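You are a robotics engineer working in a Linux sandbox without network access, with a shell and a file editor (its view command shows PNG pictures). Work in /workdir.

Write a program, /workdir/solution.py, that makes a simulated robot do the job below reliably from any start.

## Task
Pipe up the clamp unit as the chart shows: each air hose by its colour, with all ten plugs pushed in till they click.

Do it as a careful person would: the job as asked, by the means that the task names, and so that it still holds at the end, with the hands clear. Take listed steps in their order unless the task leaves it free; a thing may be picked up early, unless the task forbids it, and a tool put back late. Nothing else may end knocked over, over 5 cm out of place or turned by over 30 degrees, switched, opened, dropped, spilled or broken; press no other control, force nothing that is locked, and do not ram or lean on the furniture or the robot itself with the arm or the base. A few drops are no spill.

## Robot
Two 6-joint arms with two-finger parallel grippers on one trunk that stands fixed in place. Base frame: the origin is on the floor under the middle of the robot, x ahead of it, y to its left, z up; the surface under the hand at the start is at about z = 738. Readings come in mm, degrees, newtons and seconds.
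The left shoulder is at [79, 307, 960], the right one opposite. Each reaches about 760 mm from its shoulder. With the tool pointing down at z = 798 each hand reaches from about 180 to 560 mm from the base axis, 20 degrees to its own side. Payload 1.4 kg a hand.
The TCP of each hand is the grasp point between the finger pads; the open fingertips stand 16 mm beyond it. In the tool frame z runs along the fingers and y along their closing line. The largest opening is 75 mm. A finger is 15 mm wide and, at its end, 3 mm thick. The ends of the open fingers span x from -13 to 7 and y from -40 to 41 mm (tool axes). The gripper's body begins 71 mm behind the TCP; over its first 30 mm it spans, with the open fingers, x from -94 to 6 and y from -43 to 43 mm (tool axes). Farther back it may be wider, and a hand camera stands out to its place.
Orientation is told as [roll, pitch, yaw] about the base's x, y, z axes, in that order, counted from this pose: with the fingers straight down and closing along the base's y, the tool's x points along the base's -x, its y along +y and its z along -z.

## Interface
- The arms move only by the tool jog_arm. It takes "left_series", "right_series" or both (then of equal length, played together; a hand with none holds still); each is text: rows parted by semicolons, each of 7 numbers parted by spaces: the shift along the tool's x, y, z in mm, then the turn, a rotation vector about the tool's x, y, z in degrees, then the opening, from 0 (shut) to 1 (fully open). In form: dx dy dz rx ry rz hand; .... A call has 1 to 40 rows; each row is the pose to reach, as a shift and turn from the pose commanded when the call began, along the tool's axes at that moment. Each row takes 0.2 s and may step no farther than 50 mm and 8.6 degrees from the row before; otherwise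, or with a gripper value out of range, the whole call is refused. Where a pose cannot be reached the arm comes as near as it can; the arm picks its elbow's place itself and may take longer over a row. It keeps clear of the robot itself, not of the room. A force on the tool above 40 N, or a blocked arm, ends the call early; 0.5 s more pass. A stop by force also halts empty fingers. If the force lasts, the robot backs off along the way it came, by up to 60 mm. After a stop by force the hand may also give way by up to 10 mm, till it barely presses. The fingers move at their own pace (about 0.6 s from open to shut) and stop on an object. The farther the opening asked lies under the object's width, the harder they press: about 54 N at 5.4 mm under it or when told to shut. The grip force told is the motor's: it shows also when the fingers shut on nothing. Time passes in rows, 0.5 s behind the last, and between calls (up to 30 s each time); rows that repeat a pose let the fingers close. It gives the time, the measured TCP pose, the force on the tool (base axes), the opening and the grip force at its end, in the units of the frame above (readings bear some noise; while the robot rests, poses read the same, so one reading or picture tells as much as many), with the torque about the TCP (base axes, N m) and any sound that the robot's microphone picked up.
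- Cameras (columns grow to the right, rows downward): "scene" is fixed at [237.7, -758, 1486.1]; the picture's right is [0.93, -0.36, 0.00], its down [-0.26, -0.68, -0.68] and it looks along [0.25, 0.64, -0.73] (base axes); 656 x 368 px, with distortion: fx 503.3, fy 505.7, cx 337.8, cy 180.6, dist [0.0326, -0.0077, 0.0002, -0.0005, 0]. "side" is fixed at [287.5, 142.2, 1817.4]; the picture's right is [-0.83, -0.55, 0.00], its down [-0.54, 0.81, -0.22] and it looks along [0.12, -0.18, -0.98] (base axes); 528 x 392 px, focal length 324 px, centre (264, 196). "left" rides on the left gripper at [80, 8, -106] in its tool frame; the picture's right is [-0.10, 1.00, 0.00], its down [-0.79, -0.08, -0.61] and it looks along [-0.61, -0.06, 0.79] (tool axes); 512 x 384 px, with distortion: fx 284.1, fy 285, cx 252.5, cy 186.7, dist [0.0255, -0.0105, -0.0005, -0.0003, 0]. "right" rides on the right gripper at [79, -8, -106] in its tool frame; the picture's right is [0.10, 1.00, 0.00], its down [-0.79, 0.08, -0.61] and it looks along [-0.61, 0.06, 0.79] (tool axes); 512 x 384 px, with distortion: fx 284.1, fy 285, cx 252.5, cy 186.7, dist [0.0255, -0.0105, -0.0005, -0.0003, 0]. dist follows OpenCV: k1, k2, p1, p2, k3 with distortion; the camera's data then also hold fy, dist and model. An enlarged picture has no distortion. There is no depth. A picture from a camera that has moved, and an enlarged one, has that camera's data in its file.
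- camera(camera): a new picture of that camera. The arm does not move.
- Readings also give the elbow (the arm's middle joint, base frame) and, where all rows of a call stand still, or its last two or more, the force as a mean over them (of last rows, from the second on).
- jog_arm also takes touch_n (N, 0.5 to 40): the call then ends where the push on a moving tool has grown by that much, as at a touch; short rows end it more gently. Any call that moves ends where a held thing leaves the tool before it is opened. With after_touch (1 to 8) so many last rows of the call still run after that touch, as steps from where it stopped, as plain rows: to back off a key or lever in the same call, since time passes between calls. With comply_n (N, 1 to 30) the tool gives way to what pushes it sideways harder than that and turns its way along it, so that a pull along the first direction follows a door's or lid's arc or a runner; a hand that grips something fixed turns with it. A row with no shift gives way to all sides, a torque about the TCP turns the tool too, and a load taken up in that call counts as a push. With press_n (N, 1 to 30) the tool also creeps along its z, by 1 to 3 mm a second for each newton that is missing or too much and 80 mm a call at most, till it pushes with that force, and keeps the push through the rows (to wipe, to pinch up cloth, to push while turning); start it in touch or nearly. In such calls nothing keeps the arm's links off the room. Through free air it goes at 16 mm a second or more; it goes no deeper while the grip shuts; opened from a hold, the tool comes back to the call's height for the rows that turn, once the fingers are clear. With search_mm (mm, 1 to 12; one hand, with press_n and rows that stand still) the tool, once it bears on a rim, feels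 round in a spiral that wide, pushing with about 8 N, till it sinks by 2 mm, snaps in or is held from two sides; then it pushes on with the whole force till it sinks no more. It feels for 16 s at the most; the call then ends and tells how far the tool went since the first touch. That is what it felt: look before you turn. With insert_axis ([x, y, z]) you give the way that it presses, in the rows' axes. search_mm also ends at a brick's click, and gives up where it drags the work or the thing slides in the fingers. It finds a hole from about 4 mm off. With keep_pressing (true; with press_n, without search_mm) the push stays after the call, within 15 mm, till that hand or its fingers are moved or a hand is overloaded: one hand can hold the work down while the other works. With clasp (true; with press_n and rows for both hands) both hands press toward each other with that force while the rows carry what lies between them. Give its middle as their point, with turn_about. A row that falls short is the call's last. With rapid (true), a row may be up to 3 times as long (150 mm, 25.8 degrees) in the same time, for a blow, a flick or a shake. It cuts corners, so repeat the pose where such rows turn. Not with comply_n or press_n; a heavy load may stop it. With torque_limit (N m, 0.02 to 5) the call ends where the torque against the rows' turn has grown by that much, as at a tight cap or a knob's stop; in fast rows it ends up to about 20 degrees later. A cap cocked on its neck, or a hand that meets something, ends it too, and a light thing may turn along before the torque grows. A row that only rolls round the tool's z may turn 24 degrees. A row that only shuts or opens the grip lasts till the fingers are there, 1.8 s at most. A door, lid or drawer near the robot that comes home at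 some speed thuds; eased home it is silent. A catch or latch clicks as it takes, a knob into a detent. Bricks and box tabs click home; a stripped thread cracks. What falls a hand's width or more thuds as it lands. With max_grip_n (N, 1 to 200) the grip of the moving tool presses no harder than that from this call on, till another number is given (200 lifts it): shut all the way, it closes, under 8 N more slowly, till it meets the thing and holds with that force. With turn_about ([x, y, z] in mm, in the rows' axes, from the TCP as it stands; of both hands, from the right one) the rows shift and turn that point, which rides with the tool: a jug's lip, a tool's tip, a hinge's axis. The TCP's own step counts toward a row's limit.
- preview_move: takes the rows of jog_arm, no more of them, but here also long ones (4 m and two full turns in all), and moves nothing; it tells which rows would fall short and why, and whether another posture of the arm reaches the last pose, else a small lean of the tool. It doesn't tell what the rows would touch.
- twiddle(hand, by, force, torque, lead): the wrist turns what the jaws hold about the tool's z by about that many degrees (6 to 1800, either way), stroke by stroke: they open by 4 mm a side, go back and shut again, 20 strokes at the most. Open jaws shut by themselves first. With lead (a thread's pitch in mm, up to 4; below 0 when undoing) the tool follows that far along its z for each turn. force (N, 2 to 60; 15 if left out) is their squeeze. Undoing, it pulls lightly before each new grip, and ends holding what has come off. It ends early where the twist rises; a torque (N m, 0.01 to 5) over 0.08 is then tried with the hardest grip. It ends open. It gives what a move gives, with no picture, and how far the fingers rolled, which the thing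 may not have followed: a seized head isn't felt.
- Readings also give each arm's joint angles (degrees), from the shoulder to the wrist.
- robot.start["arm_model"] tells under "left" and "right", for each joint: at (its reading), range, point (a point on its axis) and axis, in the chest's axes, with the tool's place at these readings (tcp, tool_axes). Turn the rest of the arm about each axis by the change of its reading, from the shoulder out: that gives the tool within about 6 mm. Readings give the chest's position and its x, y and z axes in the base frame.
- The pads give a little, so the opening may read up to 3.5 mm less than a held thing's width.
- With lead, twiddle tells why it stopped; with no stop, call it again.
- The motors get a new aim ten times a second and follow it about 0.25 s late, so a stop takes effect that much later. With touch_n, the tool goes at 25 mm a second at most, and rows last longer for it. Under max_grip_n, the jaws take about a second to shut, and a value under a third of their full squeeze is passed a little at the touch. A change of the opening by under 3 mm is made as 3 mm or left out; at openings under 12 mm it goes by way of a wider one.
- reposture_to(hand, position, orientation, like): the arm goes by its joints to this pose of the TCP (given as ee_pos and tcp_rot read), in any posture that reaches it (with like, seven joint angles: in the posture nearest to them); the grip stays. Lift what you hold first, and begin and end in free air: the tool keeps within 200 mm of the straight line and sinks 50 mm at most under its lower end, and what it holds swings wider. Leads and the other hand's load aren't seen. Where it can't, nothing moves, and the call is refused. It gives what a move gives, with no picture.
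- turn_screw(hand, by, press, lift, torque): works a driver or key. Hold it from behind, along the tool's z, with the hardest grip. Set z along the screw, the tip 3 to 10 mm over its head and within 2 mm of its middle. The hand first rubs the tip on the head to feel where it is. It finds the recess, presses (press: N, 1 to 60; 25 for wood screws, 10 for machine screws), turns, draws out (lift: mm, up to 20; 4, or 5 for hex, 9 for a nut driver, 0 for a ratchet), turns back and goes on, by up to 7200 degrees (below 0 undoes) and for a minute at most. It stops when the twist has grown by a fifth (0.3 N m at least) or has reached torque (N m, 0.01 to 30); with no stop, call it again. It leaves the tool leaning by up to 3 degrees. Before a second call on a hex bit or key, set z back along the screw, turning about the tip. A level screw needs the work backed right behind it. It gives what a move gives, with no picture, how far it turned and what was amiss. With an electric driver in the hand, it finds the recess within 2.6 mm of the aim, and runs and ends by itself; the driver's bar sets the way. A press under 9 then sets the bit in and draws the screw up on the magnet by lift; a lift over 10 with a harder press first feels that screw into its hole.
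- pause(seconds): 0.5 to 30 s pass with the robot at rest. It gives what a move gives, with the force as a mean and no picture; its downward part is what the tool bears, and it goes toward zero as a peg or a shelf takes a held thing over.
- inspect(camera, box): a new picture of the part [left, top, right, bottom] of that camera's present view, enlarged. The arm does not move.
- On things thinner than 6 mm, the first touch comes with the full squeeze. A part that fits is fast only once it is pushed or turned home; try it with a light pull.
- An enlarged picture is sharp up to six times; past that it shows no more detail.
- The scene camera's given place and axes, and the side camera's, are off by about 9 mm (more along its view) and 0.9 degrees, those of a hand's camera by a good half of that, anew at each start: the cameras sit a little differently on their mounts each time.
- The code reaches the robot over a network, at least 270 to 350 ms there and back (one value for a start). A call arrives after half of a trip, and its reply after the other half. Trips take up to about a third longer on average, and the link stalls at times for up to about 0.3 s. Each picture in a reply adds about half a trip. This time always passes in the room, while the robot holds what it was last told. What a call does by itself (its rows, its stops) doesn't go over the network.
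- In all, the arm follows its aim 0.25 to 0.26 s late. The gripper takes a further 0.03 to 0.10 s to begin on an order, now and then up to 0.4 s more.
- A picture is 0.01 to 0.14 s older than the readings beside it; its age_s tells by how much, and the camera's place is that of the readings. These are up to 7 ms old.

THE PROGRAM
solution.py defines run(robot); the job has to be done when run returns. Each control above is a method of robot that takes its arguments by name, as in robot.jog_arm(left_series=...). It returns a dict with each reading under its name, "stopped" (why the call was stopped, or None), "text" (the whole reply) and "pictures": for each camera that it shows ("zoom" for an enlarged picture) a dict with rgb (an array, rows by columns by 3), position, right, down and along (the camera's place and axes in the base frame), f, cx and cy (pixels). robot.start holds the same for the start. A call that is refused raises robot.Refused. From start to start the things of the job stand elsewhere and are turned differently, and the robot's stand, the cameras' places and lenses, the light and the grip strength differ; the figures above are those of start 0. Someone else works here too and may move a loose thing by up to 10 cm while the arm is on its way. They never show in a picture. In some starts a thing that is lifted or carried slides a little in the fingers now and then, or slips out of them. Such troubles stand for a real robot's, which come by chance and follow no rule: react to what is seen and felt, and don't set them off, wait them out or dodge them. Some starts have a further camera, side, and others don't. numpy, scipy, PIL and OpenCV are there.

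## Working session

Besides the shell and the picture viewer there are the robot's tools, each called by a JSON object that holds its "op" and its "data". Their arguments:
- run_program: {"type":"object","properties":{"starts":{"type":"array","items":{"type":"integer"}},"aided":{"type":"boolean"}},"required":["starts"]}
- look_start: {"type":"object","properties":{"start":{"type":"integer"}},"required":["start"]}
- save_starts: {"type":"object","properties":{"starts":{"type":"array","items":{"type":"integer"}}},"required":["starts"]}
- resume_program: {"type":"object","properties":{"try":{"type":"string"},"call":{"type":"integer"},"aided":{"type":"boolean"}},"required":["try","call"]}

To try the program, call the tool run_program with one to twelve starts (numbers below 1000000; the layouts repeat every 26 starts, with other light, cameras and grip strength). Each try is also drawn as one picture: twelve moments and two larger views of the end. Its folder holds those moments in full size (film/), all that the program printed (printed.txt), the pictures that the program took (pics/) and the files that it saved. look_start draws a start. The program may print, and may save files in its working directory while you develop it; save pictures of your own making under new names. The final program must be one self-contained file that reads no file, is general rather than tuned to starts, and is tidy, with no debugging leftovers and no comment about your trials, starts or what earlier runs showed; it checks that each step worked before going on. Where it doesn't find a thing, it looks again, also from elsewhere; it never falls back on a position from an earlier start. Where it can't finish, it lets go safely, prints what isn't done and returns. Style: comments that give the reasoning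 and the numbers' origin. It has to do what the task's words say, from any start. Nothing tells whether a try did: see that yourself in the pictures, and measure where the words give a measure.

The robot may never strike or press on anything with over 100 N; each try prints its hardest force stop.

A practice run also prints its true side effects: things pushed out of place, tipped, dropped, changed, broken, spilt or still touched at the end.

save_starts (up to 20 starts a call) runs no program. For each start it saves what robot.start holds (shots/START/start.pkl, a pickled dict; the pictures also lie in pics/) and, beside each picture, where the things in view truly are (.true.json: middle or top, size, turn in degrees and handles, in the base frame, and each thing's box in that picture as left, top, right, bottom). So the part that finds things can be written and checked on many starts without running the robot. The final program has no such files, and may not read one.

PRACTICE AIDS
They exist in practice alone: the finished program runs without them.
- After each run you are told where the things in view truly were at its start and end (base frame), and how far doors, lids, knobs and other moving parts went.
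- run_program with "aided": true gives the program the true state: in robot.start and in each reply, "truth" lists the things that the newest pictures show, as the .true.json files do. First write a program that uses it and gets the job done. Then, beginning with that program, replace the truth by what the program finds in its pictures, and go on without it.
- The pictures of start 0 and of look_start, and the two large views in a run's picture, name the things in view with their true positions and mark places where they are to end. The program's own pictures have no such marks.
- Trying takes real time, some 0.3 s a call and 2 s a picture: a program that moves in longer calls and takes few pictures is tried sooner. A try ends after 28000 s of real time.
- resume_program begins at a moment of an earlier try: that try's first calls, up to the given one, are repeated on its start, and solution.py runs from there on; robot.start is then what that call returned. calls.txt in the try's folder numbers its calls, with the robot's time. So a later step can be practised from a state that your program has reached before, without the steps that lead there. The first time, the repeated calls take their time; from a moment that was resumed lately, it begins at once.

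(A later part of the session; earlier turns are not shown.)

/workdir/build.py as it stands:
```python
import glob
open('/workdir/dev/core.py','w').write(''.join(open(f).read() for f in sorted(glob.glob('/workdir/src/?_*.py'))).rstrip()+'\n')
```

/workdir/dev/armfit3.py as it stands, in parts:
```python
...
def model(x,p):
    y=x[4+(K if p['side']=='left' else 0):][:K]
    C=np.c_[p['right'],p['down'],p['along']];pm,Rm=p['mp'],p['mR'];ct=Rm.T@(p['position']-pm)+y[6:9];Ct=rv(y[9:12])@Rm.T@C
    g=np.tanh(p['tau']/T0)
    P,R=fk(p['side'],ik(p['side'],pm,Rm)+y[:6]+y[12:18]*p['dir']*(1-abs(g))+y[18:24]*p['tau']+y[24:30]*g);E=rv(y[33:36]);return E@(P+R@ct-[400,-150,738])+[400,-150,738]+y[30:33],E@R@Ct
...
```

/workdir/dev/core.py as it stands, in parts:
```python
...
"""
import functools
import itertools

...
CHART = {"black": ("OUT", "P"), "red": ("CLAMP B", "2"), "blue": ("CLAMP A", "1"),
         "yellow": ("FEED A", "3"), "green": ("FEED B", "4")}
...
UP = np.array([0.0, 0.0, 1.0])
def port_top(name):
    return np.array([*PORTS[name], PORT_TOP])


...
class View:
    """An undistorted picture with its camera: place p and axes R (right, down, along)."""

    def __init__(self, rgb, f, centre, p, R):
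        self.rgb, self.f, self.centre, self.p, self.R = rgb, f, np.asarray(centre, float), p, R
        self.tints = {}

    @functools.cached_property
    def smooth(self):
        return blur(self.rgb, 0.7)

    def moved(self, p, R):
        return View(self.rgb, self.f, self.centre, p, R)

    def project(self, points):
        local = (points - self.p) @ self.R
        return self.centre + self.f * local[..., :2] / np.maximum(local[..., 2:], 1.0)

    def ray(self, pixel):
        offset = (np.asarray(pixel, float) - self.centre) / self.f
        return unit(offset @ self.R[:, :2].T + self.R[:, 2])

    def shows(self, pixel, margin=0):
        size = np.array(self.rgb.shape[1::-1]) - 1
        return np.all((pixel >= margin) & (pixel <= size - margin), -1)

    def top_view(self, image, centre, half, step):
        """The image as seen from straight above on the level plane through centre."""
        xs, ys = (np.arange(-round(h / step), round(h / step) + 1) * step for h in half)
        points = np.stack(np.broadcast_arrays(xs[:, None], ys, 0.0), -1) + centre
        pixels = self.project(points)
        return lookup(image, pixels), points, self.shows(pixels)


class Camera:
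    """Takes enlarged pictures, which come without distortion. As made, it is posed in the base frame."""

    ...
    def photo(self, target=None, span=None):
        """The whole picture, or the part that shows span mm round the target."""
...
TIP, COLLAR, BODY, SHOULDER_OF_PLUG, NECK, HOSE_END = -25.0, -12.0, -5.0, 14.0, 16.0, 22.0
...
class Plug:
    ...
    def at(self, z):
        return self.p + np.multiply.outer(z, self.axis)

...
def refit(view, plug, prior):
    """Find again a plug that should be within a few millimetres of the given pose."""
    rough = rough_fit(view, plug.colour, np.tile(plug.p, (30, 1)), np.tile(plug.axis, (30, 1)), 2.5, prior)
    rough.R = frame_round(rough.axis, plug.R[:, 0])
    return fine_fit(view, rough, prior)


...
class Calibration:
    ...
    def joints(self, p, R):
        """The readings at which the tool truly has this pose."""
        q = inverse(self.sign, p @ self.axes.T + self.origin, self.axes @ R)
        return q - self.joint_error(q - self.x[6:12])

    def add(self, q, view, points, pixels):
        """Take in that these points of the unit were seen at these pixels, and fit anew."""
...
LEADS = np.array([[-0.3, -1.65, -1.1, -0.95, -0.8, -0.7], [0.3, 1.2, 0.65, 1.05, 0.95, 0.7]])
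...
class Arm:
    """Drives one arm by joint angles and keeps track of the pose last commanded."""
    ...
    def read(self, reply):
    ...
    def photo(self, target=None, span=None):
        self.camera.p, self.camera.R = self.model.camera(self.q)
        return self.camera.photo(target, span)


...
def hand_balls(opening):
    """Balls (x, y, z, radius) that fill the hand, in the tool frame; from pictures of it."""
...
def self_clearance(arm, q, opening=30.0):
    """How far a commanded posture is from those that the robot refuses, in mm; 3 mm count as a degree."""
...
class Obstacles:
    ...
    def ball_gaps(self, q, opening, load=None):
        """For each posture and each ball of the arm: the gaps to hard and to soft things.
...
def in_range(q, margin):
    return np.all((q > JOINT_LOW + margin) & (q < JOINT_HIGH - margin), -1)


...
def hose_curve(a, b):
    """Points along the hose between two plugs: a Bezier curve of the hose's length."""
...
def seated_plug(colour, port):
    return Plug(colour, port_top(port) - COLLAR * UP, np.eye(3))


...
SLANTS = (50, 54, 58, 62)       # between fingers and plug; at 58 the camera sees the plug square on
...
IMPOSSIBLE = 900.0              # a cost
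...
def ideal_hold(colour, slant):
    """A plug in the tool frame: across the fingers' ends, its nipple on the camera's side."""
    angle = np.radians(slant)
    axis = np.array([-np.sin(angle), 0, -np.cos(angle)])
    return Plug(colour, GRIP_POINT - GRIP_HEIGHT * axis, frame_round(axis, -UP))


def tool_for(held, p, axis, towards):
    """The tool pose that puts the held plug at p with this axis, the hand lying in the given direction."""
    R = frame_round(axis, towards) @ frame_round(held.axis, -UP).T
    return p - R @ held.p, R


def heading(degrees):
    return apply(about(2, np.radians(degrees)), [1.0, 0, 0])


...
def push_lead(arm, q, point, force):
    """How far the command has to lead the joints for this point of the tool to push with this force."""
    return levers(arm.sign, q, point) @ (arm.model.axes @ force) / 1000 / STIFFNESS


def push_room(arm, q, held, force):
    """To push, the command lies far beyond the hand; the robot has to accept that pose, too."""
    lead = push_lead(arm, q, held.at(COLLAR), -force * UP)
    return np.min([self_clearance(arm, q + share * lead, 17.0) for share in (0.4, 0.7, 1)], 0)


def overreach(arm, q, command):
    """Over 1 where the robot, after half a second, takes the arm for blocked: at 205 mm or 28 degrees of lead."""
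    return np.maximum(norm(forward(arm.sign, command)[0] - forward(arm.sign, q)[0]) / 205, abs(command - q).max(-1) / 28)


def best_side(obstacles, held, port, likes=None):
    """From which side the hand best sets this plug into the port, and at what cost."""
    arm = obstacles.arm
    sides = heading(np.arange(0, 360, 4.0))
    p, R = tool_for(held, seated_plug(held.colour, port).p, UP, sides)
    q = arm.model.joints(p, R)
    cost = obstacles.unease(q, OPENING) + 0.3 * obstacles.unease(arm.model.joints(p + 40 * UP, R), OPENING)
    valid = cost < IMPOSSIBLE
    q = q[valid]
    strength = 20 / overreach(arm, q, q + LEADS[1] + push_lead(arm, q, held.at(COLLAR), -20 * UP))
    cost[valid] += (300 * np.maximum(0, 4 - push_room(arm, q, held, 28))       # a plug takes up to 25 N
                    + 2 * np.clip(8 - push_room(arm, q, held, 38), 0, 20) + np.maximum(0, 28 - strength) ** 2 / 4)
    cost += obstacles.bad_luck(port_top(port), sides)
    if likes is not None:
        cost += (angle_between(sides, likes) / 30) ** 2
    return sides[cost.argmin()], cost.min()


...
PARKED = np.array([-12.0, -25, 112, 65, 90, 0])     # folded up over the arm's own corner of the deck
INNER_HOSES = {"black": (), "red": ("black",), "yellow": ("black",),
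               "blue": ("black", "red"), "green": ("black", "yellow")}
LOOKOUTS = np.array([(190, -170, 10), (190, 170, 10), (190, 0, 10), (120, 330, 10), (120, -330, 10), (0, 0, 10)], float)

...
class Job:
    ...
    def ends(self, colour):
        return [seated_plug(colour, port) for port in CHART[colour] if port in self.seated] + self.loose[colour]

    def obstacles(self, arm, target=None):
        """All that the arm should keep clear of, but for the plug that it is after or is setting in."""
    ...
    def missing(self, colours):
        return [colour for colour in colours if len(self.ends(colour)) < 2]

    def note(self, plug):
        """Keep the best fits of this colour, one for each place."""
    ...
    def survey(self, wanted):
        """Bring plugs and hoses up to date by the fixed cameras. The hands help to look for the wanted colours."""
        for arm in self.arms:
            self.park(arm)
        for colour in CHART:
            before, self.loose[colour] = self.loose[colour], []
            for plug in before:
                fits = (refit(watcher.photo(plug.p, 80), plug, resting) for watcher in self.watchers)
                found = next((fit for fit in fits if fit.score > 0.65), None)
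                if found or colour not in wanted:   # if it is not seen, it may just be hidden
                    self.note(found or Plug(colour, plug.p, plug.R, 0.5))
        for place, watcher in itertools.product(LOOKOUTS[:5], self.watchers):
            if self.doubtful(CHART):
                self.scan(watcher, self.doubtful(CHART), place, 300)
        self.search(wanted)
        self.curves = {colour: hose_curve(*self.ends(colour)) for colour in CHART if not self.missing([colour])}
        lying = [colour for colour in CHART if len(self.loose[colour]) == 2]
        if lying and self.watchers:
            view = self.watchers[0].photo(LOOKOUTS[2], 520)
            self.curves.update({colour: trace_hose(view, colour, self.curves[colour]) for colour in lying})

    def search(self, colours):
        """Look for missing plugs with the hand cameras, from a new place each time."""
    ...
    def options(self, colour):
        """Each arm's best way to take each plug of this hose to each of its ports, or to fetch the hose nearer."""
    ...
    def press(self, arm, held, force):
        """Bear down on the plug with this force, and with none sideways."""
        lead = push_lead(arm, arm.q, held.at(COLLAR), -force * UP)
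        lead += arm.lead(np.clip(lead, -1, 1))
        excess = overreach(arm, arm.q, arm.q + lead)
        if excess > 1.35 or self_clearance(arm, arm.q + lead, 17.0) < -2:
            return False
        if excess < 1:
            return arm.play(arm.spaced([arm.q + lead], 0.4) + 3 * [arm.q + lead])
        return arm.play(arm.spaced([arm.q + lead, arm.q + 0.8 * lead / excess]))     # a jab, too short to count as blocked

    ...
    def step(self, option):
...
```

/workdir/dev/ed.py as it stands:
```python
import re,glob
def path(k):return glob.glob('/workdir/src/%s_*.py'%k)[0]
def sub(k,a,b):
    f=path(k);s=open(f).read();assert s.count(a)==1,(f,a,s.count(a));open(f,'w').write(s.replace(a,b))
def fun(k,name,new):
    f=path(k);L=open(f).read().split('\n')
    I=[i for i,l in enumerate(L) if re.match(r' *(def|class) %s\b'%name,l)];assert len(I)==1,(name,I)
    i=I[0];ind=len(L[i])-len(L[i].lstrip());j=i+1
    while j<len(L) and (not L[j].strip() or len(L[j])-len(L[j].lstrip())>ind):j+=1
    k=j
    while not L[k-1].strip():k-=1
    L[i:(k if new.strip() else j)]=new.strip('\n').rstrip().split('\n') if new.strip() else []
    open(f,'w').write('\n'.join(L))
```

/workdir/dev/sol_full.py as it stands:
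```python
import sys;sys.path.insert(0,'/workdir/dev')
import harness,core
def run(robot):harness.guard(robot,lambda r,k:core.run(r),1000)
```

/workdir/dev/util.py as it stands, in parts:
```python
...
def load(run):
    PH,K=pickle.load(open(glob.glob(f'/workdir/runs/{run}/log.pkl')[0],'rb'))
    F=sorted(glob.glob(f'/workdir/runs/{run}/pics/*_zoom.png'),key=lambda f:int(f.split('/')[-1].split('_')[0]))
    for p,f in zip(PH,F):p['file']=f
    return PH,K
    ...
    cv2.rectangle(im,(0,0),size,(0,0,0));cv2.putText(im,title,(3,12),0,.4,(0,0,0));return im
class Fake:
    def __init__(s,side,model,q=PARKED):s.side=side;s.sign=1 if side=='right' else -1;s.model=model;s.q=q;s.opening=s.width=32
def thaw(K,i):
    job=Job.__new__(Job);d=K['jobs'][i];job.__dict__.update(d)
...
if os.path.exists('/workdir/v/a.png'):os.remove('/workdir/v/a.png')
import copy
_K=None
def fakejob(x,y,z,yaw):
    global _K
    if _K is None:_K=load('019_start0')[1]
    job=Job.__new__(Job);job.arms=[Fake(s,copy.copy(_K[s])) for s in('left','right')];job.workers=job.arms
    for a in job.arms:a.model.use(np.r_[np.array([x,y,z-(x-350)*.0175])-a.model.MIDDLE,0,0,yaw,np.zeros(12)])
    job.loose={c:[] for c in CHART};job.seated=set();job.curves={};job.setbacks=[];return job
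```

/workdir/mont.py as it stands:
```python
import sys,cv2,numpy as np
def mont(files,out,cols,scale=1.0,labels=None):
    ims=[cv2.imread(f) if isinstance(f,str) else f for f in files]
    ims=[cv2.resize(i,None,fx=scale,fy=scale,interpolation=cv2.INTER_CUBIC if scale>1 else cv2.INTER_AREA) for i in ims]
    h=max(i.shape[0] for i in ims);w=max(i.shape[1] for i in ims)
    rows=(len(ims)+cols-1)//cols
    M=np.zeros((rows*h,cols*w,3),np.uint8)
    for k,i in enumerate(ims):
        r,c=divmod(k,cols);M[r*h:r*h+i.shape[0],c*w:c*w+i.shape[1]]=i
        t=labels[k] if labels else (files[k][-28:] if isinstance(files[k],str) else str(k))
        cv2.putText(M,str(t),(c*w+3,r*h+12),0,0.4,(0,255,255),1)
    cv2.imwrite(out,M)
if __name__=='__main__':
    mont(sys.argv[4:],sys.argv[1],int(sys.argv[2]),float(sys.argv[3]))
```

```bash
cd /workdir/dev && python3 - <<'E'
from ed import *
sub('a','import functools\n','import copy\nimport functools\n')
sub('h','''INNER_HOSES = {"black": (), "red": ("black",), "yellow": ("black",),
               "blue": ("black", "red"), "green": ("black", "yellow")}
''','')
fun('h','choose','''
    @functools.cache
    def crowding(self, colour, done):
        """The least cost of getting at all the open ports, if this hose comes next after those that are done."""
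        then = copy.copy(self)
        then.seated = {port for each in done for port in CHART[each]}
        then.loose = {each: [] for each in CHART}
        then.curves = {each: hose_curve(*then.ends(each)) for each in done}
        cost = 0
        for port in CHART[colour][::-1]:
            cost += min([2 * IMPOSSIBLE] + [best_side(then.obstacles(arm, seated_plug(colour, port)),
                                                      ideal_hold(colour, SLANTS[1]), port)[1] for arm in self.workers])
            then.seated.add(port)
        done |= {colour}
        return cost + min((self.crowding(each, done) for each in CHART if each not in done), default=0)

    def choose(self):
        """The cheapest next step. A begun hose is finished first; a new one should not wall in other ports."""
        done = frozenset(colour for colour in CHART if set(CHART[colour]) <= self.seated)
        delays = {colour: 0 if self.seated & set(CHART[colour]) else 300 + 3 * self.crowding(colour, done)
                  for colour in CHART if self.loose[colour]}
        least, best = np.inf, None
        for colour in sorted(delays, key=delays.get):
            if delays[colour] < least:
                for cost, option in self.options(colour):
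                    if cost < IMPOSSIBLE and cost + delays[colour] < least:
                        least, best = cost + delays[colour], option
        return best
''')
sub('h','''        self.search(wanted)
''','''        for colour in self.missing(wanted):         # a plug that slipped may stand in its port without being home
            for port, watcher in itertools.product(set(CHART[colour]) - self.seated, self.watchers):
                standing = refit(watcher.photo(port_top(port), 120), seated_plug(colour, port), resting)
                if standing.score > 0.7:
                    self.note(standing)
        self.search(wanted)
''')
E
cat > t.py <<'E'
from util import *
B=pickle.load(open('boards.pkl','rb'))
for k in (112,2,8,0,12,33,119):
    job=fakejob(*B[k][0]);done=frozenset();s='';t=time.time()
    while len(done)<5:
        c={x:job.crowding(x,done) for x in CHART if x not in done};b=min(c,key=c.get);s+=' | '+b+' '+','.join('%s%.0f'%(x[:3],v) for x,v in c.items());done|={b}
    print(k,s,'%.0fs'%(time.time()-t))
E
python3 ../build.py && python3 t.py; sed -i 's/,1000)/,2700)/' sol_full.py; cp sol_full.py ../solution.py
```

```text
112  | blue bla2220,red1184,blu1126,yel1126,gre1557 | yellow bla2220,red1137,yel1126,gre1557 | green bla1172,red1128,gre1110 | black bla40,red59 | red red40 3s
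2  | blue bla64,red63,blu30,yel110,gre30 | red bla175,red30,yel110,gre30 | green bla31,yel110,gre30 | yellow bla31,yel30 | black bla29 3s
8  | green bla703,red647,blu599,yel614,gre580 | yellow bla230,red152,blu108,yel90 | black bla30,red91,blu48 | red red30,blu48 | blue blu30 3s
0  | black bla0,red0,blu13,yel0,gre20 | red red0,blu17,yel0,gre63 | blue blu0,yel0,gre63 | yellow yel0,gre63 | green gre0 3s
12  | black bla0,red17,blu53,yel0,gre26 | red red0,blu79,yel0,gre31 | blue blu0,yel0,gre31 | yellow yel0,gre31 | green gre0 3s
Traceback (most recent call last):
  File "/workdir/dev/t.py", line 4, in <module>
    job=fakejob(*B[k][0]);done=frozenset();s='';t=time.time()
                 ~^^^
KeyError: 33
```

```bash
cd /workdir/dev && cat > t.py <<'E'
from util import *
B=pickle.load(open('boards.pkl','rb'))
for k,port in ((112,'4'),(112,'3'),(8,'4')):
  job=fakejob(*B[k][0])
  for arm in job.arms:
    ob=job.obstacles(arm);held=ideal_hold('green',54);A=np.arange(0,360,4.);p,R=tool_for(held,seated_plug('green',port).p,UP,heading(A));q=arm.model.joints(p,R);v=in_range(q,2.5);q=q[v];A=A[v]
    h=ob.ball_gaps(q,32.)[0];s=self_clearance(arm,q,32.);r=push_room(arm,q,held,28)
    for i in np.nonzero((s>0)&(h.min(1)>-8))[0][::2]:print(k,port,arm.side,A[i],q[i].round(),'hard %.0f ball %d self %.0f room %.0f'%(h[i].min(),h[i].argmin(),s[i],r[i]))
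print(len(hand_balls(32)))
E
python3 t.py
```

```text
112 4 left 52.0 [ 65.  72.  41.  45.  38. -64.] hard 2 ball 28 self 24 room 10
112 4 left 60.0 [ 65.  64.  60.  26.  41. -52.] hard -4 ball 28 self 22 room 2
112 4 left 68.0 [ 66.  58.  71.  12.  46. -41.] hard 7 ball 28 self 19 room -4
112 4 left 76.0 [ 67.  55.  80.   1.  52. -32.] hard 9 ball 18 self 16 room -8
112 4 left 84.0 [ 69.  52.  86.  -7.  59. -24.] hard 9 ball 18 self 13 room -12
112 4 left 92.0 [ 70.  51.  90. -12.  66. -17.] hard 2 ball 28 self 5 room -14
112 3 left 44.0 [ 61.  72.  41.  60.  35. -83.] hard 9 ball 18 self 34 room 27
112 3 left 52.0 [ 62.  62.  62.  39.  37. -69.] hard 9 ball 18 self 33 room 17
112 3 left 60.0 [ 62.  55.  76.  22.  40. -56.] hard 9 ball 18 self 31 room 10
112 3 left 68.0 [ 63.  51.  86.   8.  44. -45.] hard 9 ball 18 self 28 room 3
112 3 left 76.0 [ 64.  48.  93.  -3.  50. -35.] hard 9 ball 18 self 25 room -3
112 3 left 84.0 [ 66.  46.  99. -12.  57. -27.] hard 9 ball 18 self 21 room -9
112 3 left 92.0 [ 67.  44. 103. -18.  64. -19.] hard 2 ball 28 self 14 room -12
112 3 left 100.0 [ 69.  43. 106. -22.  72. -13.] hard 7 ball 28 self 6 room -16
8 4 left 56.0 [ 64.  72.  40.  43.  39. -60.] hard -3 ball 28 self 36 room 20
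8 4 left 64.0 [ 65.  63.  58.  25.  43. -48.] hard -0 ball 28 self 35 room 12
8 4 left 72.0 [ 66.  58.  70.  12.  48. -38.] hard 9 ball 18 self 33 room 5
8 4 left 80.0 [ 67.  55.  78.   2.  55. -29.] hard 9 ball 18 self 30 room -0
8 4 left 88.0 [ 68.  52.  83.  -5.  62. -22.] hard 5 ball 28 self 23 room -3
8 4 left 96.0 [ 70.  50.  88. -10.  69. -15.] hard 3 ball 28 self 15 room -8
8 4 left 104.0 [ 72.  49.  90. -14.  77.  -9.] hard 9 ball 18 self 7 room -18
28
```

```bash
cd /workdir/dev && python3 - <<'E'
from ed import *
fun('g','push_room','''
def bear_down(arm, q, held, force, askance=0.0):
    """The lead that pushes the held plug down, and by the share askance away from the robot.

    The command then lies far beyond the hand, and the robot has to accept that pose, too: so its room is told."""
    lead = push_lead(arm, q, held.at(COLLAR), force * (askance * arm.model.axes[0] - UP))
    lead += arm.lead(np.clip(lead, -1, 1))
    return lead, np.min([self_clearance(arm, q + share * lead, 17.0) for share in (0.4, 0.7, 1)], 0)
''')
sub('g','''    strength = 20 / overreach(arm, q, q + LEADS[1] + push_lead(arm, q, held.at(COLLAR), -20 * UP))
    cost[valid] += (300 * np.maximum(0, 4 - push_room(arm, q, held, 28))       # a plug takes up to 25 N
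                    + 2 * np.clip(8 - push_room(arm, q, held, 38), 0, 20) + np.maximum(0, 28 - strength) ** 2 / 4)
''','''    lead, room = bear_down(arm, q, held, 28)        # a plug takes up to 25 N
    cost[valid] += (300 * np.maximum(0, 4 - bear_down(arm, q, held, 28, 0.15)[1]) + 2 * np.maximum(0, 10 - room)
                    + 100 * np.maximum(0, overreach(arm, q, q + lead) - 1) ** 2)
''')
sub('h','''        lead = push_lead(arm, arm.q, held.at(COLLAR), -force * UP)
        lead += arm.lead(np.clip(lead, -1, 1))
        excess = overreach(arm, arm.q, arm.q + lead)
        if excess > 1.35 or self_clearance(arm, arm.q + lead, 17.0) < -2:
''','''        for askance in np.linspace(0, 0.2, 9):
            lead, room = bear_down(arm, arm.q, held, force, askance)
            if room > 3:
                break
        excess = overreach(arm, arm.q, arm.q + lead)
        if excess > 1.35 or room < -2:
''')
sub('h','and with none sideways','as straight as the room allows')
s=open('util.py').read().replace("class Fake:\n","class Fake:\n    leads=LEADS;lead=Arm.lead\n");open('util.py','w').write(s)
E
cat > t.py <<'E'
from util import *
B=pickle.load(open('boards.pkl','rb'))
for k in B:
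    job=fakejob(*B[k][0]);done=frozenset();s='';t=time.time();c0=None
    while len(done)<5:
        c={x:job.crowding(x,done) for x in CHART if x not in done};b=min(c,key=c.get);s+=' | '+b+' '+','.join('%s%.0f'%(x[:3],v) for x,v in c.items());done|={b};c0=c[b] if c0 is None else c0
    if c0>15:print(k,np.round(B[k][0]),s)
E
python3 ../build.py && python3 t.py
```

```text
2 [225.  20. 738.  -4.]  | blue bla66,red64,blu30,yel111,gre30 | red bla133,red30,yel111,gre30 | green bla31,yel111,gre30 | yellow bla31,yel30 | black bla29
8 [ 232. -189.  741.  -11.]  | green bla245,red176,blu135,yel145,gre109 | yellow bla222,red145,blu108,yel83 | black bla22,red84,blu48 | red red22,blu48 | blue blu22
10 [ 274. -147.  735.  -15.]  | red bla19,red19,blu21,yel19,gre37 | black bla19,blu19,yel86,gre103 | blue blu19,yel19,gre141 | yellow yel19,gre141 | green gre19
19 [222.  15. 735.   8.]  | blue bla73,red114,blu29,yel59,gre31 | red bla73,red29,yel59,gre31 | black bla27,yel57,gre30 | yellow yel27,gre69 | green gre27
102 [ 313. -319.  749.  -47.]  | yellow bla66,red65,blu65,yel65,gre69 | black bla65,red65,blu65,gre65 | red red65,blu65,gre65 | blue blu61,gre61 | green gre60
105 [ 370. -267.  748.  -40.]  | black bla26,red26,blu26,yel26,gre87 | red red26,blu26,yel26,gre94 | blue blu24,yel24,gre92 | yellow yel16,gre84 | green gre16
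106 [226.  23. 734.  -4.]  | blue bla64,red62,blu30,yel107,gre30 | red bla131,red30,yel107,gre30 | green bla32,yel107,gre30 | yellow bla32,yel30 | black bla30
111 [ 413. -236.  746.  -41.]  | blue bla32,red34,blu32,yel32,gre88 | red bla17,red17,yel17,gre73 | black bla13,yel13,gre69 | yellow yel13,gre69 | green gre13
112 [ 218. -182.  730.  -11.]  | green bla382,red207,blu160,yel226,gre160 | yellow bla278,red171,blu124,yel123 | black bla40,red87,blu40 | red red40,blu40 | blue blu40
114 [ 283. -127.  742.  -15.]  | red bla23,red23,blu23,yel23,gre27 | black bla23,blu23,yel88,gre93 | blue blu23,yel23,gre114 | yellow yel23,gre114 | green gre23
118 [266.  20. 736.   6.]  | blue bla40,red40,blu15,yel40,gre31 | red bla101,red15,yel69,gre60 | black bla9,yel64,gre54 | yellow yel9,gre75 | green gre9
119 [396. 289. 749.  56.]  | red bla22,red22,blu78,yel22,gre22 | black bla22,blu22,yel22,gre22 | blue blu22,yel22,gre22 | yellow yel13,gre13 | green gre13
```

{"op": "run_program", "data": {"starts": [0,2,3,7,8,12,14,17,20,24,102,119]}}

```text
start 0: the program ran to its end; ended at 1022 s after 571 calls; force stops 0; side effects: none; picture: runs/030_start0/film.png
truly, at the start (base frame, mm): black air hose middle [561.0, -183.0, 742.0]; black hose plug middle [564.0, -17.0, 746.0], turned -11.0 degrees; black hose plug middle [557.0, -349.0, 746.0], turned -14.0 degrees; blue air hose middle [587.0, -89.0, 742.0]; blue hose plug middle [581.0, 77.0, 746.0], turned -7.0 degrees; blue hose plug middle [592.0, -255.0, 746.0], turned -8.0 degrees; red air hose middle [614.0, -315.0, 742.0]; red hose plug middle [622.0, -149.0, 746.0], turned -13.0 degrees; red hose plug middle [604.0, -481.0, 746.0], turned -14.0 degrees; yellow air hose middle [654.0, -103.0, 742.0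]; yellow hose plug middle [649.0, 63.0, 746.0], turned -4.0 degrees; yellow hose plug middle [658.0, -269.0, 746.0], turned -7.0 degrees; green air hose middle [697.0, -121.0, 742.0]; green hose plug middle [689.0, 45.0, 746.0], turned -7.0 degrees; green hose plug middle [705.0, -287.0, 746.0], turned -11.0 degrees; bronze element middle [523.0, 357.0, 759.0], turned -93.0 degrees
truly, at the end (base frame, mm): black air hose middle [452.0, -140.0, 874.0]; black hose plug middle [497.0, -122.0, 783.0], turned -75.0 degrees; black hose plug middle [408.0, -153.0, 783.0], turned 141.0 degrees; blue air hose middle [460.0, 7.0, 866.0]; blue hose plug middle [495.0, 78.0, 783.0], turned -83.0 degrees; blue hose plug middle [413.0, -62.0, 783.0], turned 157.0 degrees; red air hose middle [452.0, -67.0, 873.0]; red hose plug middle [490.0, -22.0, 783.0], turned -137.0 degrees; red hose plug middle [410.0, -108.0, 783.0], turned 155.0 degrees; yellow air hose middle [442.0, -237.0, 872.0]; yellow hose plug middle [477.0, -292.0, 783.0], turned 54.0 degrees; yellow hose plug middle [406.0, -199.0, 783.0], turned -112.0 degrees; green air hose middle [443.0, -318.0, 867.0]; green hose plug middle [472.0, -392.0, 783.0], turned 122.0 degrees; green hose plug middle [404.0, -245.0, 783.0], turned -175.0 degrees; bronze element middle [523.0, 357.0, 759.0], turned -93.0 degrees
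seated 10 sim 1022 cpu 84 real 1745 pics 294

start 2: the program ran to its end; ended at 52 s after 25 calls; force stops 0; side effects: none; picture: runs/030_start2/film.png
truly, at the start (base frame, mm): black air hose middle [375.0, -55.0, 743.0]; black hose plug middle [387.0, 111.0, 746.0], turned -14.0 degrees; black hose plug middle [363.0, -221.0, 746.0], turned -17.0 degrees; blue air hose middle [457.0, 110.0, 743.0]; blue hose plug middle [489.0, 273.0, 746.0], turned -13.0 degrees; blue hose plug middle [414.0, -50.0, 746.0], turned -16.0 degrees; red air hose middle [441.0, 14.0, 746.0]; red hose plug middle [409.0, 176.0, 746.0], turned -73.0 degrees; red hose plug middle [445.0, -151.0, 746.0], turned -8.0 degrees; yellow air hose middle [491.0, 34.0, 743.0]; yellow hose plug middle [497.0, 200.0, 746.0], turned -8.0 degrees; yellow hose plug middle [484.0, -132.0, 746.0], turned -11.0 degrees; green air hose middle [538.0, -72.0, 743.0]; green hose plug middle [528.0, 93.0, 746.0], turned -6.0 degrees; green hose plug middle [549.0, -238.0, 746.0], turned -10.0 degrees; hose chart middle [681.0, 16.0, 871.0], turned -92.0 degrees
truly, at the end (base frame, mm): black air hose middle [375.0, -55.0, 743.0]; black hose plug middle [387.0, 111.0, 746.0], turned -14.0 degrees; black hose plug middle [363.0, -221.0, 746.0], turned -17.0 degrees; blue air hose middle [457.0, 110.0, 743.0]; blue hose plug middle [489.0, 273.0, 746.0], turned -13.0 degrees; blue hose plug middle [414.0, -50.0, 746.0], turned -16.0 degrees; red air hose middle [441.0, 14.0, 746.0]; red hose plug middle [409.0, 176.0, 746.0], turned -73.0 degrees; red hose plug middle [445.0, -151.0, 746.0], turned -8.0 degrees; yellow air hose middle [491.0, 34.0, 743.0]; yellow hose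 plug middle [497.0, 200.0, 746.0], turned -8.0 degrees; yellow hose plug middle [484.0, -132.0, 746.0], turned -11.0 degrees; green air hose middle [538.0, -72.0, 743.0]; green hose plug middle [528.0, 93.0, 746.0], turned -6.0 degrees; green hose plug middle [549.0, -238.0, 746.0], turned -10.0 degrees; bronze element middle [355.0, 532.0, 759.0], turned -94.0 degrees
seated 0 sim 52 cpu 2 real 58 pics 10

start 3: the program ran to its end; ended at 992 s after 616 calls; force stops 0; side effects: none; picture: runs/030_start3/film.png
truly, at the start (base frame, mm): black air hose middle [470.0, -170.0, 747.0]; black hose plug middle [492.0, -6.0, 750.0], turned -17.0 degrees; black hose plug middle [446.0, -335.0, 750.0], turned -21.0 degrees; blue air hose middle [537.0, -33.0, 747.0]; blue hose plug middle [573.0, 129.0, 750.0], turned -21.0 degrees; blue hose plug middle [500.0, -195.0, 750.0], turned -23.0 degrees; red air hose middle [551.0, -201.0, 747.0]; red hose plug middle [580.0, -38.0, 750.0], turned -20.0 degrees; red hose plug middle [522.0, -365.0, 750.0], turned -21.0 degrees; yellow air hose middle [611.0, -17.0, 747.0]; yellow hose plug middle [634.0, 148.0, 750.0], turned -14.0 degrees; yellow hose plug middle [588.0, -181.0, 750.0], turned -17.0 degrees; green air hose middle [611.0, -201.0, 747.0]; green hose plug middle [636.0, -37.0, 750.0], turned -18.0 degrees; green hose plug middle [587.0, -365.0, 750.0], turned -22.0 degrees; bronze element middle [486.0, 407.0, 763.0], turned -98.0 degrees
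truly, at the end (base frame, mm): black air hose middle [375.0, -75.0, 879.0]; black hose plug middle [419.0, -68.0, 787.0], turned 146.0 degrees; black hose plug middle [328.0, -91.0, 788.0], turned -86.0 degrees; blue air hose middle [393.0, 62.0, 871.0]; blue hose plug middle [434.0, 132.0, 787.0], turned -111.0 degrees; blue hose plug middle [340.0, 0.0, 788.0], turned 158.0 degrees; red air hose middle [379.0, -10.0, 877.0]; red hose plug middle [421.0, 33.0, 787.0], turned -110.0 degrees; red hose plug middle [334.0, -46.0, 787.0], turned 144.0 degrees; yellow air hose middle [355.0, -178.0, 876.0]; yellow hose plug middle [384.0, -235.0, 787.0], turned 60.0 degrees; yellow hose plug middle [321.0, -137.0, 788.0], turned -91.0 degrees; green air hose middle [351.0, -256.0, 871.0]; green hose plug middle [370.0, -334.0, 788.0], turned 18.0 degrees; green hose plug middle [316.0, -182.0, 788.0], turned -93.0 degrees; bronze element middle [486.0, 407.0, 763.0], turned -98.0 degrees
seated 10 sim 992 cpu 102 real 1804 pics 357

start 7: the program ran to its end; ended at 1348 s after 878 calls; force stops 2, the hardest at 40 N; side effects: ah green hose a is still touched; picture: runs/030_start7/film.png
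truly, at the start (base frame, mm): black air hose middle [408.0, -159.0, 758.0]; black hose plug middle [309.0, -28.0, 761.0], turned -20.0 degrees; black hose plug middle [482.0, -306.0, 746.0], turned -69.0 degrees; blue air hose middle [445.0, -14.0, 744.0]; blue hose plug middle [420.0, 150.0, 745.0], turned 13.0 degrees; blue hose plug middle [508.0, -163.0, 752.0], turned 108.0 degrees; red air hose middle [439.0, -105.0, 755.0]; red hose plug middle [294.0, -60.0, 771.0], turned 85.0 degrees; red hose plug middle [518.0, -232.0, 747.0], turned -167.0 degrees; yellow air hose middle [523.0, -88.0, 742.0]; yellow hose plug middle [502.0, 77.0, 745.0], turned 15.0 degrees; yellow hose plug middle [537.0, -253.0, 745.0], turned 10.0 degrees; green air hose middle [558.0, -152.0, 742.0]; green hose plug middle [556.0, 14.0, 745.0], turned 1.0 degrees; green hose plug middle [560.0, -318.0, 745.0], turned 10.0 degrees; bronze element middle [327.0, 428.0, 759.0], turned -86.0 degrees
truly, at the end (base frame, mm): black air hose middle [400.0, -157.0, 761.0]; black hose plug middle [306.0, -23.0, 756.0], turned 31.0 degrees; black hose plug middle [467.0, -307.0, 746.0], turned -157.0 degrees; blue air hose middle [346.0, 10.0, 814.0]; blue hose plug middle [271.0, 0.0, 783.0], turned -128.0 degrees; blue hose plug middle [402.0, -63.0, 747.0], turned 8.0 degrees; red air hose middle [404.0, -86.0, 757.0]; red hose plug middle [297.0, 31.0, 752.0], turned 38.0 degrees; red hose plug middle [431.0, -222.0, 746.0], turned 158.0 degrees; yellow air hose middle [322.0, -187.0, 872.0]; yellow hose plug middle [281.0, -138.0, 783.0], turned -173.0 degrees; yellow hose plug middle [362.0, -221.0, 783.0], turned 107.0 degrees; green air hose middle [418.0, -239.0, 860.0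]; green hose plug middle [310.0, -211.0, 883.0], turned 57.0 degrees; green hose plug middle [539.0, -266.0, 754.0], turned -87.0 degrees; bronze element middle [327.0, 428.0, 759.0], turned -86.0 degrees
^^^^^^^^^^^^^^^^^^^^^^^^^^^^^^^^^^^^^
KeyboardInterrupt: time is up
seated 3 sim 1348 cpu 180 real 2700 pics 570

start 8: the program ran to its end; ended at 48 s after 23 calls; force stops 0; side effects: none; picture: runs/030_start8/film.png
truly, at the start (base frame, mm): black air hose middle [358.0, -309.0, 746.0]; black hose plug middle [392.0, -147.0, 749.0], turned -21.0 degrees; black hose plug middle [325.0, -472.0, 749.0], turned -25.0 degrees; blue air hose middle [432.0, -82.0, 746.0]; blue hose plug middle [453.0, 83.0, 749.0], turned -16.0 degrees; blue hose plug middle [411.0, -246.0, 749.0], turned -17.0 degrees; red air hose middle [429.0, -279.0, 746.0]; red hose plug middle [452.0, -115.0, 749.0], turned -18.0 degrees; red hose plug middle [405.0, -443.0, 749.0], turned -19.0 degrees; yellow air hose middle [500.0, -139.0, 746.0]; yellow hose plug middle [528.0, 25.0, 749.0], turned -16.0 degrees; yellow hose plug middle [471.0, -302.0, 749.0], turned -19.0 degrees; green air hose middle [466.0, -209.0, 746.0]; green hose plug middle [491.0, -45.0, 749.0], turned -18.0 degrees; green hose plug middle [441.0, -373.0, 749.0], turned -22.0 degrees; bronze element middle [408.0, 311.0, 762.0], turned -101.0 degrees
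truly, at the end (base frame, mm): black air hose middle [358.0, -309.0, 746.0]; black hose plug middle [392.0, -147.0, 749.0], turned -21.0 degrees; black hose plug middle [325.0, -472.0, 749.0], turned -25.0 degrees; blue air hose middle [432.0, -82.0, 746.0]; blue hose plug middle [453.0, 83.0, 749.0], turned -16.0 degrees; blue hose plug middle [411.0, -246.0, 749.0], turned -17.0 degrees; red air hose middle [429.0, -279.0, 746.0]; red hose plug middle [452.0, -115.0, 749.0], turned -18.0 degrees; red hose plug middle [405.0, -443.0, 749.0], turned -19.0 degrees; yellow air hose middle [500.0, -139.0, 746.0]; yellow hose plug middle [528.0, 25.0, 749.0], turned -16.0 degrees; yellow hose plug middle [471.0, -302.0, 749.0], turned -19.0 degrees; green air hose middle [466.0, -209.0, 746.0]; green hose plug middle [491.0, -45.0, 749.0], turned -18.0 degrees; green hose plug middle [441.0, -373.0, 749.0], turned -22.0 degrees; bronze element middle [408.0, 311.0, 762.0], turned -101.0 degrees
seated 0 sim 48 cpu 2 real 57 pics 9

start 12: the program ran to its end; ended at 1466 s after 1015 calls; force stops 0; side effects: ah red hose a is still touched; ah yellow hose is still touched; ah green hose is still touched; picture: runs/030_start12/film.png
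truly, at the start (base frame, mm): black air hose middle [625.0, 26.0, 754.0]; black hose plug middle [620.0, 192.0, 757.0], turned -8.0 degrees; black hose plug middle [630.0, -140.0, 757.0], turned -12.0 degrees; blue air hose middle [665.0, 160.0, 754.0]; blue hose plug middle [676.0, 325.0, 757.0], turned -13.0 degrees; blue hose plug middle [654.0, -6.0, 757.0], turned -14.0 degrees; red air hose middle [694.0, -9.0, 754.0]; red hose plug middle [684.0, 156.0, 757.0], turned 2.0 degrees; red hose plug middle [714.0, -174.0, 757.0], turned 14.0 degrees; yellow air hose middle [718.0, 206.0, 754.0]; yellow hose plug middle [716.0, 372.0, 757.0], turned 0.0 degrees; yellow hose plug middle [723.0, 40.0, 757.0], turned 8.0 degrees; green air hose middle [731.0, 92.0, 754.0]; green hose plug middle [732.0, 258.0, 757.0], turned -2.0 degrees; green hose plug middle [747.0, -73.0, 757.0], turned 16.0 degrees; bronze element middle [538.0, 610.0, 771.0], turned -89.0 degrees
truly, at the end (base frame, mm): black air hose middle [588.0, 30.0, 754.0]; black hose plug middle [584.0, 196.0, 757.0], turned 3.0 degrees; black hose plug middle [588.0, -136.0, 757.0], turned 0.0 degrees; blue air hose middle [499.0, 253.0, 878.0]; blue hose plug middle [456.0, 186.0, 795.0], turned -118.0 degrees; blue hose plug middle [528.0, 330.0, 795.0], turned 75.0 degrees; red air hose middle [613.0, -31.0, 754.0]; red hose plug middle [612.0, 135.0, 757.0], turned 3.0 degrees; red hose plug middle [593.0, -195.0, 757.0], turned -13.0 degrees; yellow air hose middle [488.0, 11.0, 877.0]; yellow hose plug middle [458.0, 48.0, 795.0], turned 55.0 degrees; yellow hose plug middle [535.0, -40.0, 795.0], turned -74.0 degrees; green air hose middle [497.0, -73.0, 877.0]; green hose plug middle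 [458.0, 2.0, 795.0], turned -3.0 degrees; green hose plug middle [536.0, -140.0, 795.0], turned -106.0 degrees; hose chart middle [886.0, 29.0, 882.0], turned -88.0 degrees
^^^^^^^^^^^^^^^^^^^^^^^^^^^^^^^^^^^^^
KeyboardInterrupt: time is up
seated 6 sim 1466 cpu 242 real 2702 pics 720

start 14: the program ran to its end; ended at 1282 s after 915 calls; force stops 0; side effects: ah black hose is still touched; ah blue hose is still touched; ah red hose is still touched; ah yellow hose is still touched; ah green hose is still touched; picture: runs/030_start14/film.png
truly, at the start (base frame, mm): black air hose middle [594.0, 124.0, 763.0]; black hose plug middle [495.0, 253.0, 757.0], turned -45.0 degrees; black hose plug middle [654.0, -28.0, 752.0], turned -74.0 degrees; blue air hose middle [615.0, 208.0, 748.0]; blue hose plug middle [565.0, 366.0, 752.0], turned 22.0 degrees; blue hose plug middle [652.0, 46.0, 752.0], turned 14.0 degrees; red air hose middle [696.0, 154.0, 751.0]; red hose plug middle [766.0, 301.0, 752.0], turned -122.0 degrees; red hose plug middle [675.0, -8.0, 752.0], turned -101.0 degrees; yellow air hose middle [683.0, 216.0, 748.0]; yellow hose plug middle [643.0, 377.0, 752.0], turned 19.0 degrees; yellow hose plug middle [715.0, 53.0, 752.0], turned 19.0 degrees; green air hose middle [729.0, 33.0, 748.0]; green hose plug middle [752.0, 197.0, 752.0], turned -17.0 degrees; green hose plug middle [706.0, -132.0, 752.0], turned -21.0 degrees
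truly, at the end (base frame, mm): black air hose middle [583.0, 121.0, 761.0]; black hose plug middle [494.0, 254.0, 757.0], turned -139.0 degrees; black hose plug middle [636.0, -35.0, 752.0], turned 10.0 degrees; blue air hose middle [526.0, 156.0, 820.0]; blue hose plug middle [448.0, 233.0, 789.0], turned -98.0 degrees; blue hose plug middle [630.0, 54.0, 753.0], turned 30.0 degrees; red air hose middle [526.0, 115.0, 806.0]; red hose plug middle [453.0, 187.0, 789.0], turned -74.0 degrees; red hose plug middle [610.0, -6.0, 752.0], turned 27.0 degrees; yellow air hose middle [541.0, 40.0, 819.0]; yellow hose plug middle [463.0, 95.0, 789.0], turned -3.0 degrees; yellow hose plug middle [547.0, 15.0, 789.0], turned -56.0 degrees; green air hose middle [536.0, -2.0, 854.0]; green hose plug middle [468.0, 50.0, 789.0], turned -14.0 degrees; green hose plug middle [558.0, -84.0, 789.0], turned -56.0 degrees; hose chart middle [889.0, 237.0, 877.0], turned -86.0 degrees
^^^^^^^^^^^^^^^^^^^^^^^^^^^^^^^^^^^^^
KeyboardInterrupt: time is up
seated 6 sim 1282 cpu 220 real 2707 pics 647

start 17: the program ran to its end; ended at 836 s after 491 calls; force stops 0; side effects: none; picture: runs/030_start17/film.png
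truly, at the start (base frame, mm): black air hose middle [638.0, -160.0, 749.0]; black hose plug middle [664.0, 4.0, 752.0], turned -18.0 degrees; black hose plug middle [610.0, -324.0, 752.0], turned -23.0 degrees; blue air hose middle [676.0, -74.0, 749.0]; blue hose plug middle [704.0, 90.0, 752.0], turned 39.0 degrees; blue hose plug middle [648.0, -237.0, 752.0], turned 6.0 degrees; red air hose middle [689.0, -129.0, 750.0]; red hose plug middle [684.0, 37.0, 752.0], turned -86.0 degrees; red hose plug middle [680.0, -294.0, 752.0], turned 6.0 degrees; yellow air hose middle [731.0, 5.0, 749.0]; yellow hose plug middle [732.0, 171.0, 752.0], turned -4.0 degrees; yellow hose plug middle [729.0, -161.0, 752.0], turned -6.0 degrees; green air hose middle [783.0, -144.0, 749.0]; green hose plug middle [815.0, 19.0, 752.0], turned -20.0 degrees; green hose plug middle [752.0, -307.0, 752.0], turned -24.0 degrees
truly, at the end (base frame, mm): black air hose middle [534.0, -63.0, 881.0]; black hose plug middle [582.0, -49.0, 789.0], turned -94.0 degrees; black hose plug middle [490.0, -71.0, 789.0], turned 154.0 degrees; blue air hose middle [555.0, 86.0, 872.0]; blue hose plug middle [600.0, 150.0, 789.0], turned -53.0 degrees; blue hose plug middle [504.0, 20.0, 789.0], turned 156.0 degrees; red air hose middle [546.0, 10.0, 878.0]; red hose plug middle [585.0, 51.0, 789.0], turned -95.0 degrees; red hose plug middle [497.0, -25.0, 789.0], turned 152.0 degrees; yellow air hose middle [639.0, 6.0, 749.0]; yellow hose plug middle [681.0, 167.0, 752.0], turned -15.0 degrees; yellow hose plug middle [605.0, -156.0, 752.0], turned -167.0 degrees; green air hose middle [621.0, -129.0, 749.0]; green hose plug middle [659.0, 32.0, 752.0], turned -15.0 degrees; green hose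 plug middle [585.0, -291.0, 752.0], turned -13.0 degrees
seated 6 sim 824 cpu 91 real 1448 pics 294

start 20: the program ran to its end; ended at 1512 s after 981 calls; force stops 0; side effects: none; picture: runs/030_start20/film.png
truly, at the start (base frame, mm): black air hose middle [614.0, -55.0, 748.0]; black hose plug middle [625.0, 111.0, 751.0], turned -13.0 degrees; black hose plug middle [603.0, -221.0, 751.0], turned -17.0 degrees; blue air hose middle [659.0, 38.0, 748.0]; blue hose plug middle [682.0, 202.0, 751.0], turned 6.0 degrees; blue hose plug middle [648.0, -128.0, 751.0], turned -6.0 degrees; red air hose middle [725.0, -75.0, 755.0]; red hose plug middle [777.0, 82.0, 752.0], turned -102.0 degrees; red hose plug middle [649.0, -222.0, 751.0], turned -120.0 degrees; yellow air hose middle [689.0, 36.0, 750.0]; yellow hose plug middle [622.0, 187.0, 752.0], turned -61.0 degrees; yellow hose plug middle [737.0, -123.0, 751.0], turned -172.0 degrees; green air hose middle [751.0, -166.0, 748.0]; green hose plug middle [739.0, 0.0, 751.0], turned 22.0 degrees; green hose plug middle [761.0, -332.0, 751.0], turned 6.0 degrees
truly, at the end (base frame, mm): black air hose middle [576.0, -48.0, 751.0]; black hose plug middle [591.0, 118.0, 751.0], turned 178.0 degrees; black hose plug middle [555.0, -213.0, 755.0], turned -11.0 degrees; blue air hose middle [618.0, 42.0, 748.0]; blue hose plug middle [672.0, 199.0, 751.0], turned -23.0 degrees; blue hose plug middle [582.0, -119.0, 751.0], turned -8.0 degrees; red air hose middle [565.0, -157.0, 766.0]; red hose plug middle [615.0, 0.0, 751.0], turned 73.0 degrees; red hose plug middle [516.0, -312.0, 754.0], turned 77.0 degrees; yellow air hose middle [486.0, -93.0, 878.0]; yellow hose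 plug middle [451.0, -47.0, 789.0], turned -9.0 degrees; yellow hose plug middle [521.0, -140.0, 789.0], turned -50.0 degrees; green air hose middle [482.0, -171.0, 872.0]; green hose plug middle [516.0, -241.0, 789.0], turned 149.0 degrees; green hose plug middle [448.0, -94.0, 788.0], turned 135.0 degrees; bronze element middle [569.0, 508.0, 764.0], turned -93.0 degrees
^^^^^^^^^^^^^^^^^^^^^^^^^^^^^^^^^^^^^
KeyboardInterrupt: time is up
seated 4 sim 1512 cpu 229 real 2707 pics 676

start 24: the program ran to its end; ended at 1348 s after 912 calls; force stops 0; side effects: none; picture: runs/030_start24/film.png
truly, at the start (base frame, mm): black air hose middle [671.0, 59.0, 771.0]; black hose plug middle [789.0, 32.0, 846.0], turned 1.0 degrees; black hose plug middle [531.0, -7.0, 747.0], turned -98.0 degrees; blue air hose middle [559.0, 165.0, 744.0]; blue hose plug middle [490.0, 317.0, 743.0], turned -64.0 degrees; blue hose plug middle [632.0, 16.0, 745.0], turned -66.0 degrees; red air hose middle [587.0, -86.0, 739.0]; red hose plug middle [623.0, 76.0, 743.0], turned 77.0 degrees; red hose plug middle [551.0, -248.0, 742.0], turned -2.0 degrees; yellow air hose middle [662.0, 52.0, 739.0]; yellow hose plug middle [666.0, 218.0, 742.0], turned -7.0 degrees; yellow hose plug middle [657.0, -114.0, 742.0], turned -9.0 degrees; green air hose middle [689.0, -97.0, 739.0]; green hose plug middle [697.0, 69.0, 742.0], turned -12.0 degrees; green hose plug middle [681.0, -263.0, 742.0], turned -16.0 degrees
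truly, at the end (base frame, mm): black air hose middle [534.0, 99.0, 751.0]; black hose plug middle [537.0, 262.0, 743.0], turned 175.0 degrees; black hose plug middle [551.0, -63.0, 744.0], turned 4.0 degrees; blue air hose middle [484.0, 95.0, 793.0]; blue hose plug middle [406.0, 80.0, 780.0], turned -32.0 degrees; blue hose plug middle [524.0, -2.0, 748.0], turned -14.0 degrees; red air hose middle [455.0, 69.0, 867.0]; red hose plug middle [482.0, 120.0, 780.0], turned -73.0 degrees; red hose plug middle [404.0, 33.0, 780.0], turned 157.0 degrees; yellow air hose middle [586.0, -18.0, 739.0]; yellow hose plug middle [536.0, 140.0, 742.0], turned 52.0 degrees; yellow hose plug middle [661.0, -165.0, 742.0], turned 31.0 degrees; green air hose middle [715.0, -111.0, 739.0]; green hose plug middle [740.0, 53.0, 742.0], turned -5.0 degrees; green hose plug middle [678.0, -273.0, 742.0], turned -15.0 degrees; bronze element middle [505.0, 500.0, 756.0], turned -91.0 degrees
^^^^^^^^^^^^^^^^^^^^^^^^^^^^^^^^^^^^^
KeyboardInterrupt: time is up
seated 3 sim 1339 cpu 207 real 2701 pics 662

start 102: the program ran to its end; ended at 1264 s after 845 calls; force stops 0; side effects: none; picture: runs/030_start102/film.png
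truly, at the start (base frame, mm): black air hose middle [550.0, -469.0, 785.0]; black hose plug middle [615.0, -572.0, 860.0], turned -44.0 degrees; black hose plug middle [405.0, -416.0, 761.0], turned -143.0 degrees; blue air hose middle [546.0, -315.0, 758.0]; blue hose plug middle [605.0, -159.0, 757.0], turned -109.0 degrees; blue hose plug middle [493.0, -471.0, 759.0], turned -111.0 degrees; red air hose middle [389.0, -512.0, 753.0]; red hose plug middle [529.0, -423.0, 757.0], turned 32.0 degrees; red hose plug middle [249.0, -602.0, 757.0], turned -47.0 degrees; yellow air hose middle [539.0, -467.0, 754.0]; yellow hose plug middle [659.0, -353.0, 757.0], turned -52.0 degrees; yellow hose plug middle [418.0, -582.0, 757.0], turned -54.0 degrees; green air hose middle [453.0, -592.0, 754.0]; green hose plug middle [576.0, -481.0, 757.0], turned -57.0 degrees; green hose plug middle [330.0, -704.0, 757.0], turned -61.0 degrees
truly, at the end (base frame, mm): black air hose middle [473.0, -369.0, 774.0]; black hose plug middle [599.0, -267.0, 758.0], turned 122.0 degrees; black hose plug middle [346.0, -473.0, 757.0], turned -50.0 degrees; blue air hose middle [480.0, -304.0, 812.0]; blue hose plug middle [378.0, -267.0, 794.0], turned -74.0 degrees; blue hose plug middle [628.0, -332.0, 759.0], turned 54.0 degrees; red air hose middle [449.0, -321.0, 834.0]; red hose plug middle [590.0, -339.0, 762.0], turned -124.0 degrees; red hose plug middle [345.0, -299.0, 794.0], turned 114.0 degrees; yellow air hose middle [299.0, -463.0, 847.0]; yellow hose plug middle [278.0, -362.0, 794.0], turned -90.0 degrees; yellow hose plug middle [323.0, -591.0, 765.0], turned -67.0 degrees; green air hose middle [219.0, -471.0, 879.0]; green hose plug middle [244.0, -394.0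, 794.0], turned -87.0 degrees; green hose plug middle [192.0, -546.0, 794.0], turned -101.0 degrees
seated 5 sim 1264 cpu 131 real 2309 pics 545

start 119: the program ran to its end; ended at 1195 s after 693 calls; force stops 0; side effects: ah green hose b is still touched; ah green hose is still touched; picture: runs/030_start119/film.png
truly, at the start (base frame, mm): black air hose middle [517.0, 395.0, 754.0]; black hose plug middle [358.0, 442.0, 761.0], turned 167.0 degrees; black hose plug middle [668.0, 329.0, 757.0], turned 72.0 degrees; blue air hose middle [449.0, 472.0, 753.0]; blue hose plug middle [299.0, 542.0, 757.0], turned 69.0 degrees; blue hose plug middle [603.0, 408.0, 757.0], turned 81.0 degrees; red air hose middle [554.0, 458.0, 753.0]; red hose plug middle [420.0, 555.0, 757.0], turned 44.0 degrees; red hose plug middle [688.0, 359.0, 757.0], turned 43.0 degrees; yellow air hose middle [489.0, 540.0, 753.0]; yellow hose plug middle [355.0, 637.0, 757.0], turned 61.0 degrees; yellow hose plug middle [619.0, 436.0, 757.0], turned 58.0 degrees; green air hose middle [628.0, 458.0, 753.0]; green hose plug middle [510.0, 575.0, 757.0], turned 44.0 degrees; green hose plug middle [742.0, 338.0, 757.0], turned 41.0 degrees
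truly, at the end (base frame, mm): black air hose middle [515.0, 393.0, 754.0]; black hose plug middle [357.0, 443.0, 761.0], turned 164.0 degrees; black hose plug middle [668.0, 329.0, 757.0], turned 64.0 degrees; blue air hose middle [282.0, 406.0, 879.0]; blue hose plug middle [319.0, 334.0, 794.0], turned 70.0 degrees; blue hose plug middle [242.0, 476.0, 794.0], turned 114.0 degrees; red air hose middle [344.0, 365.0, 884.0]; red hose plug middle [357.0, 308.0, 795.0], turned 58.0 degrees; red hose plug middle [325.0, 421.0, 795.0], turned 106.0 degrees; yellow air hose middle [491.0, 243.0, 873.0]; yellow hose plug middle [433.0, 257.0, 795.0], turned 64.0 degrees; yellow hose plug middle [549.0, 270.0, 794.0], turned -33.0 degrees; green air hose middle [576.0, 195.0, 855.0]; green hose plug middle [473.0, 231.0, 796.0], turned -1.0 degrees; green hose plug middle [623.0, 219.0, 830.0], turned 133.0 degrees
^^^^^^^^^^^^^^^^^^^^^^^^^^^^^^^^^^^^^
KeyboardInterrupt: time is up
seated 7 sim 1195 cpu 117 real 2702 pics 391
```

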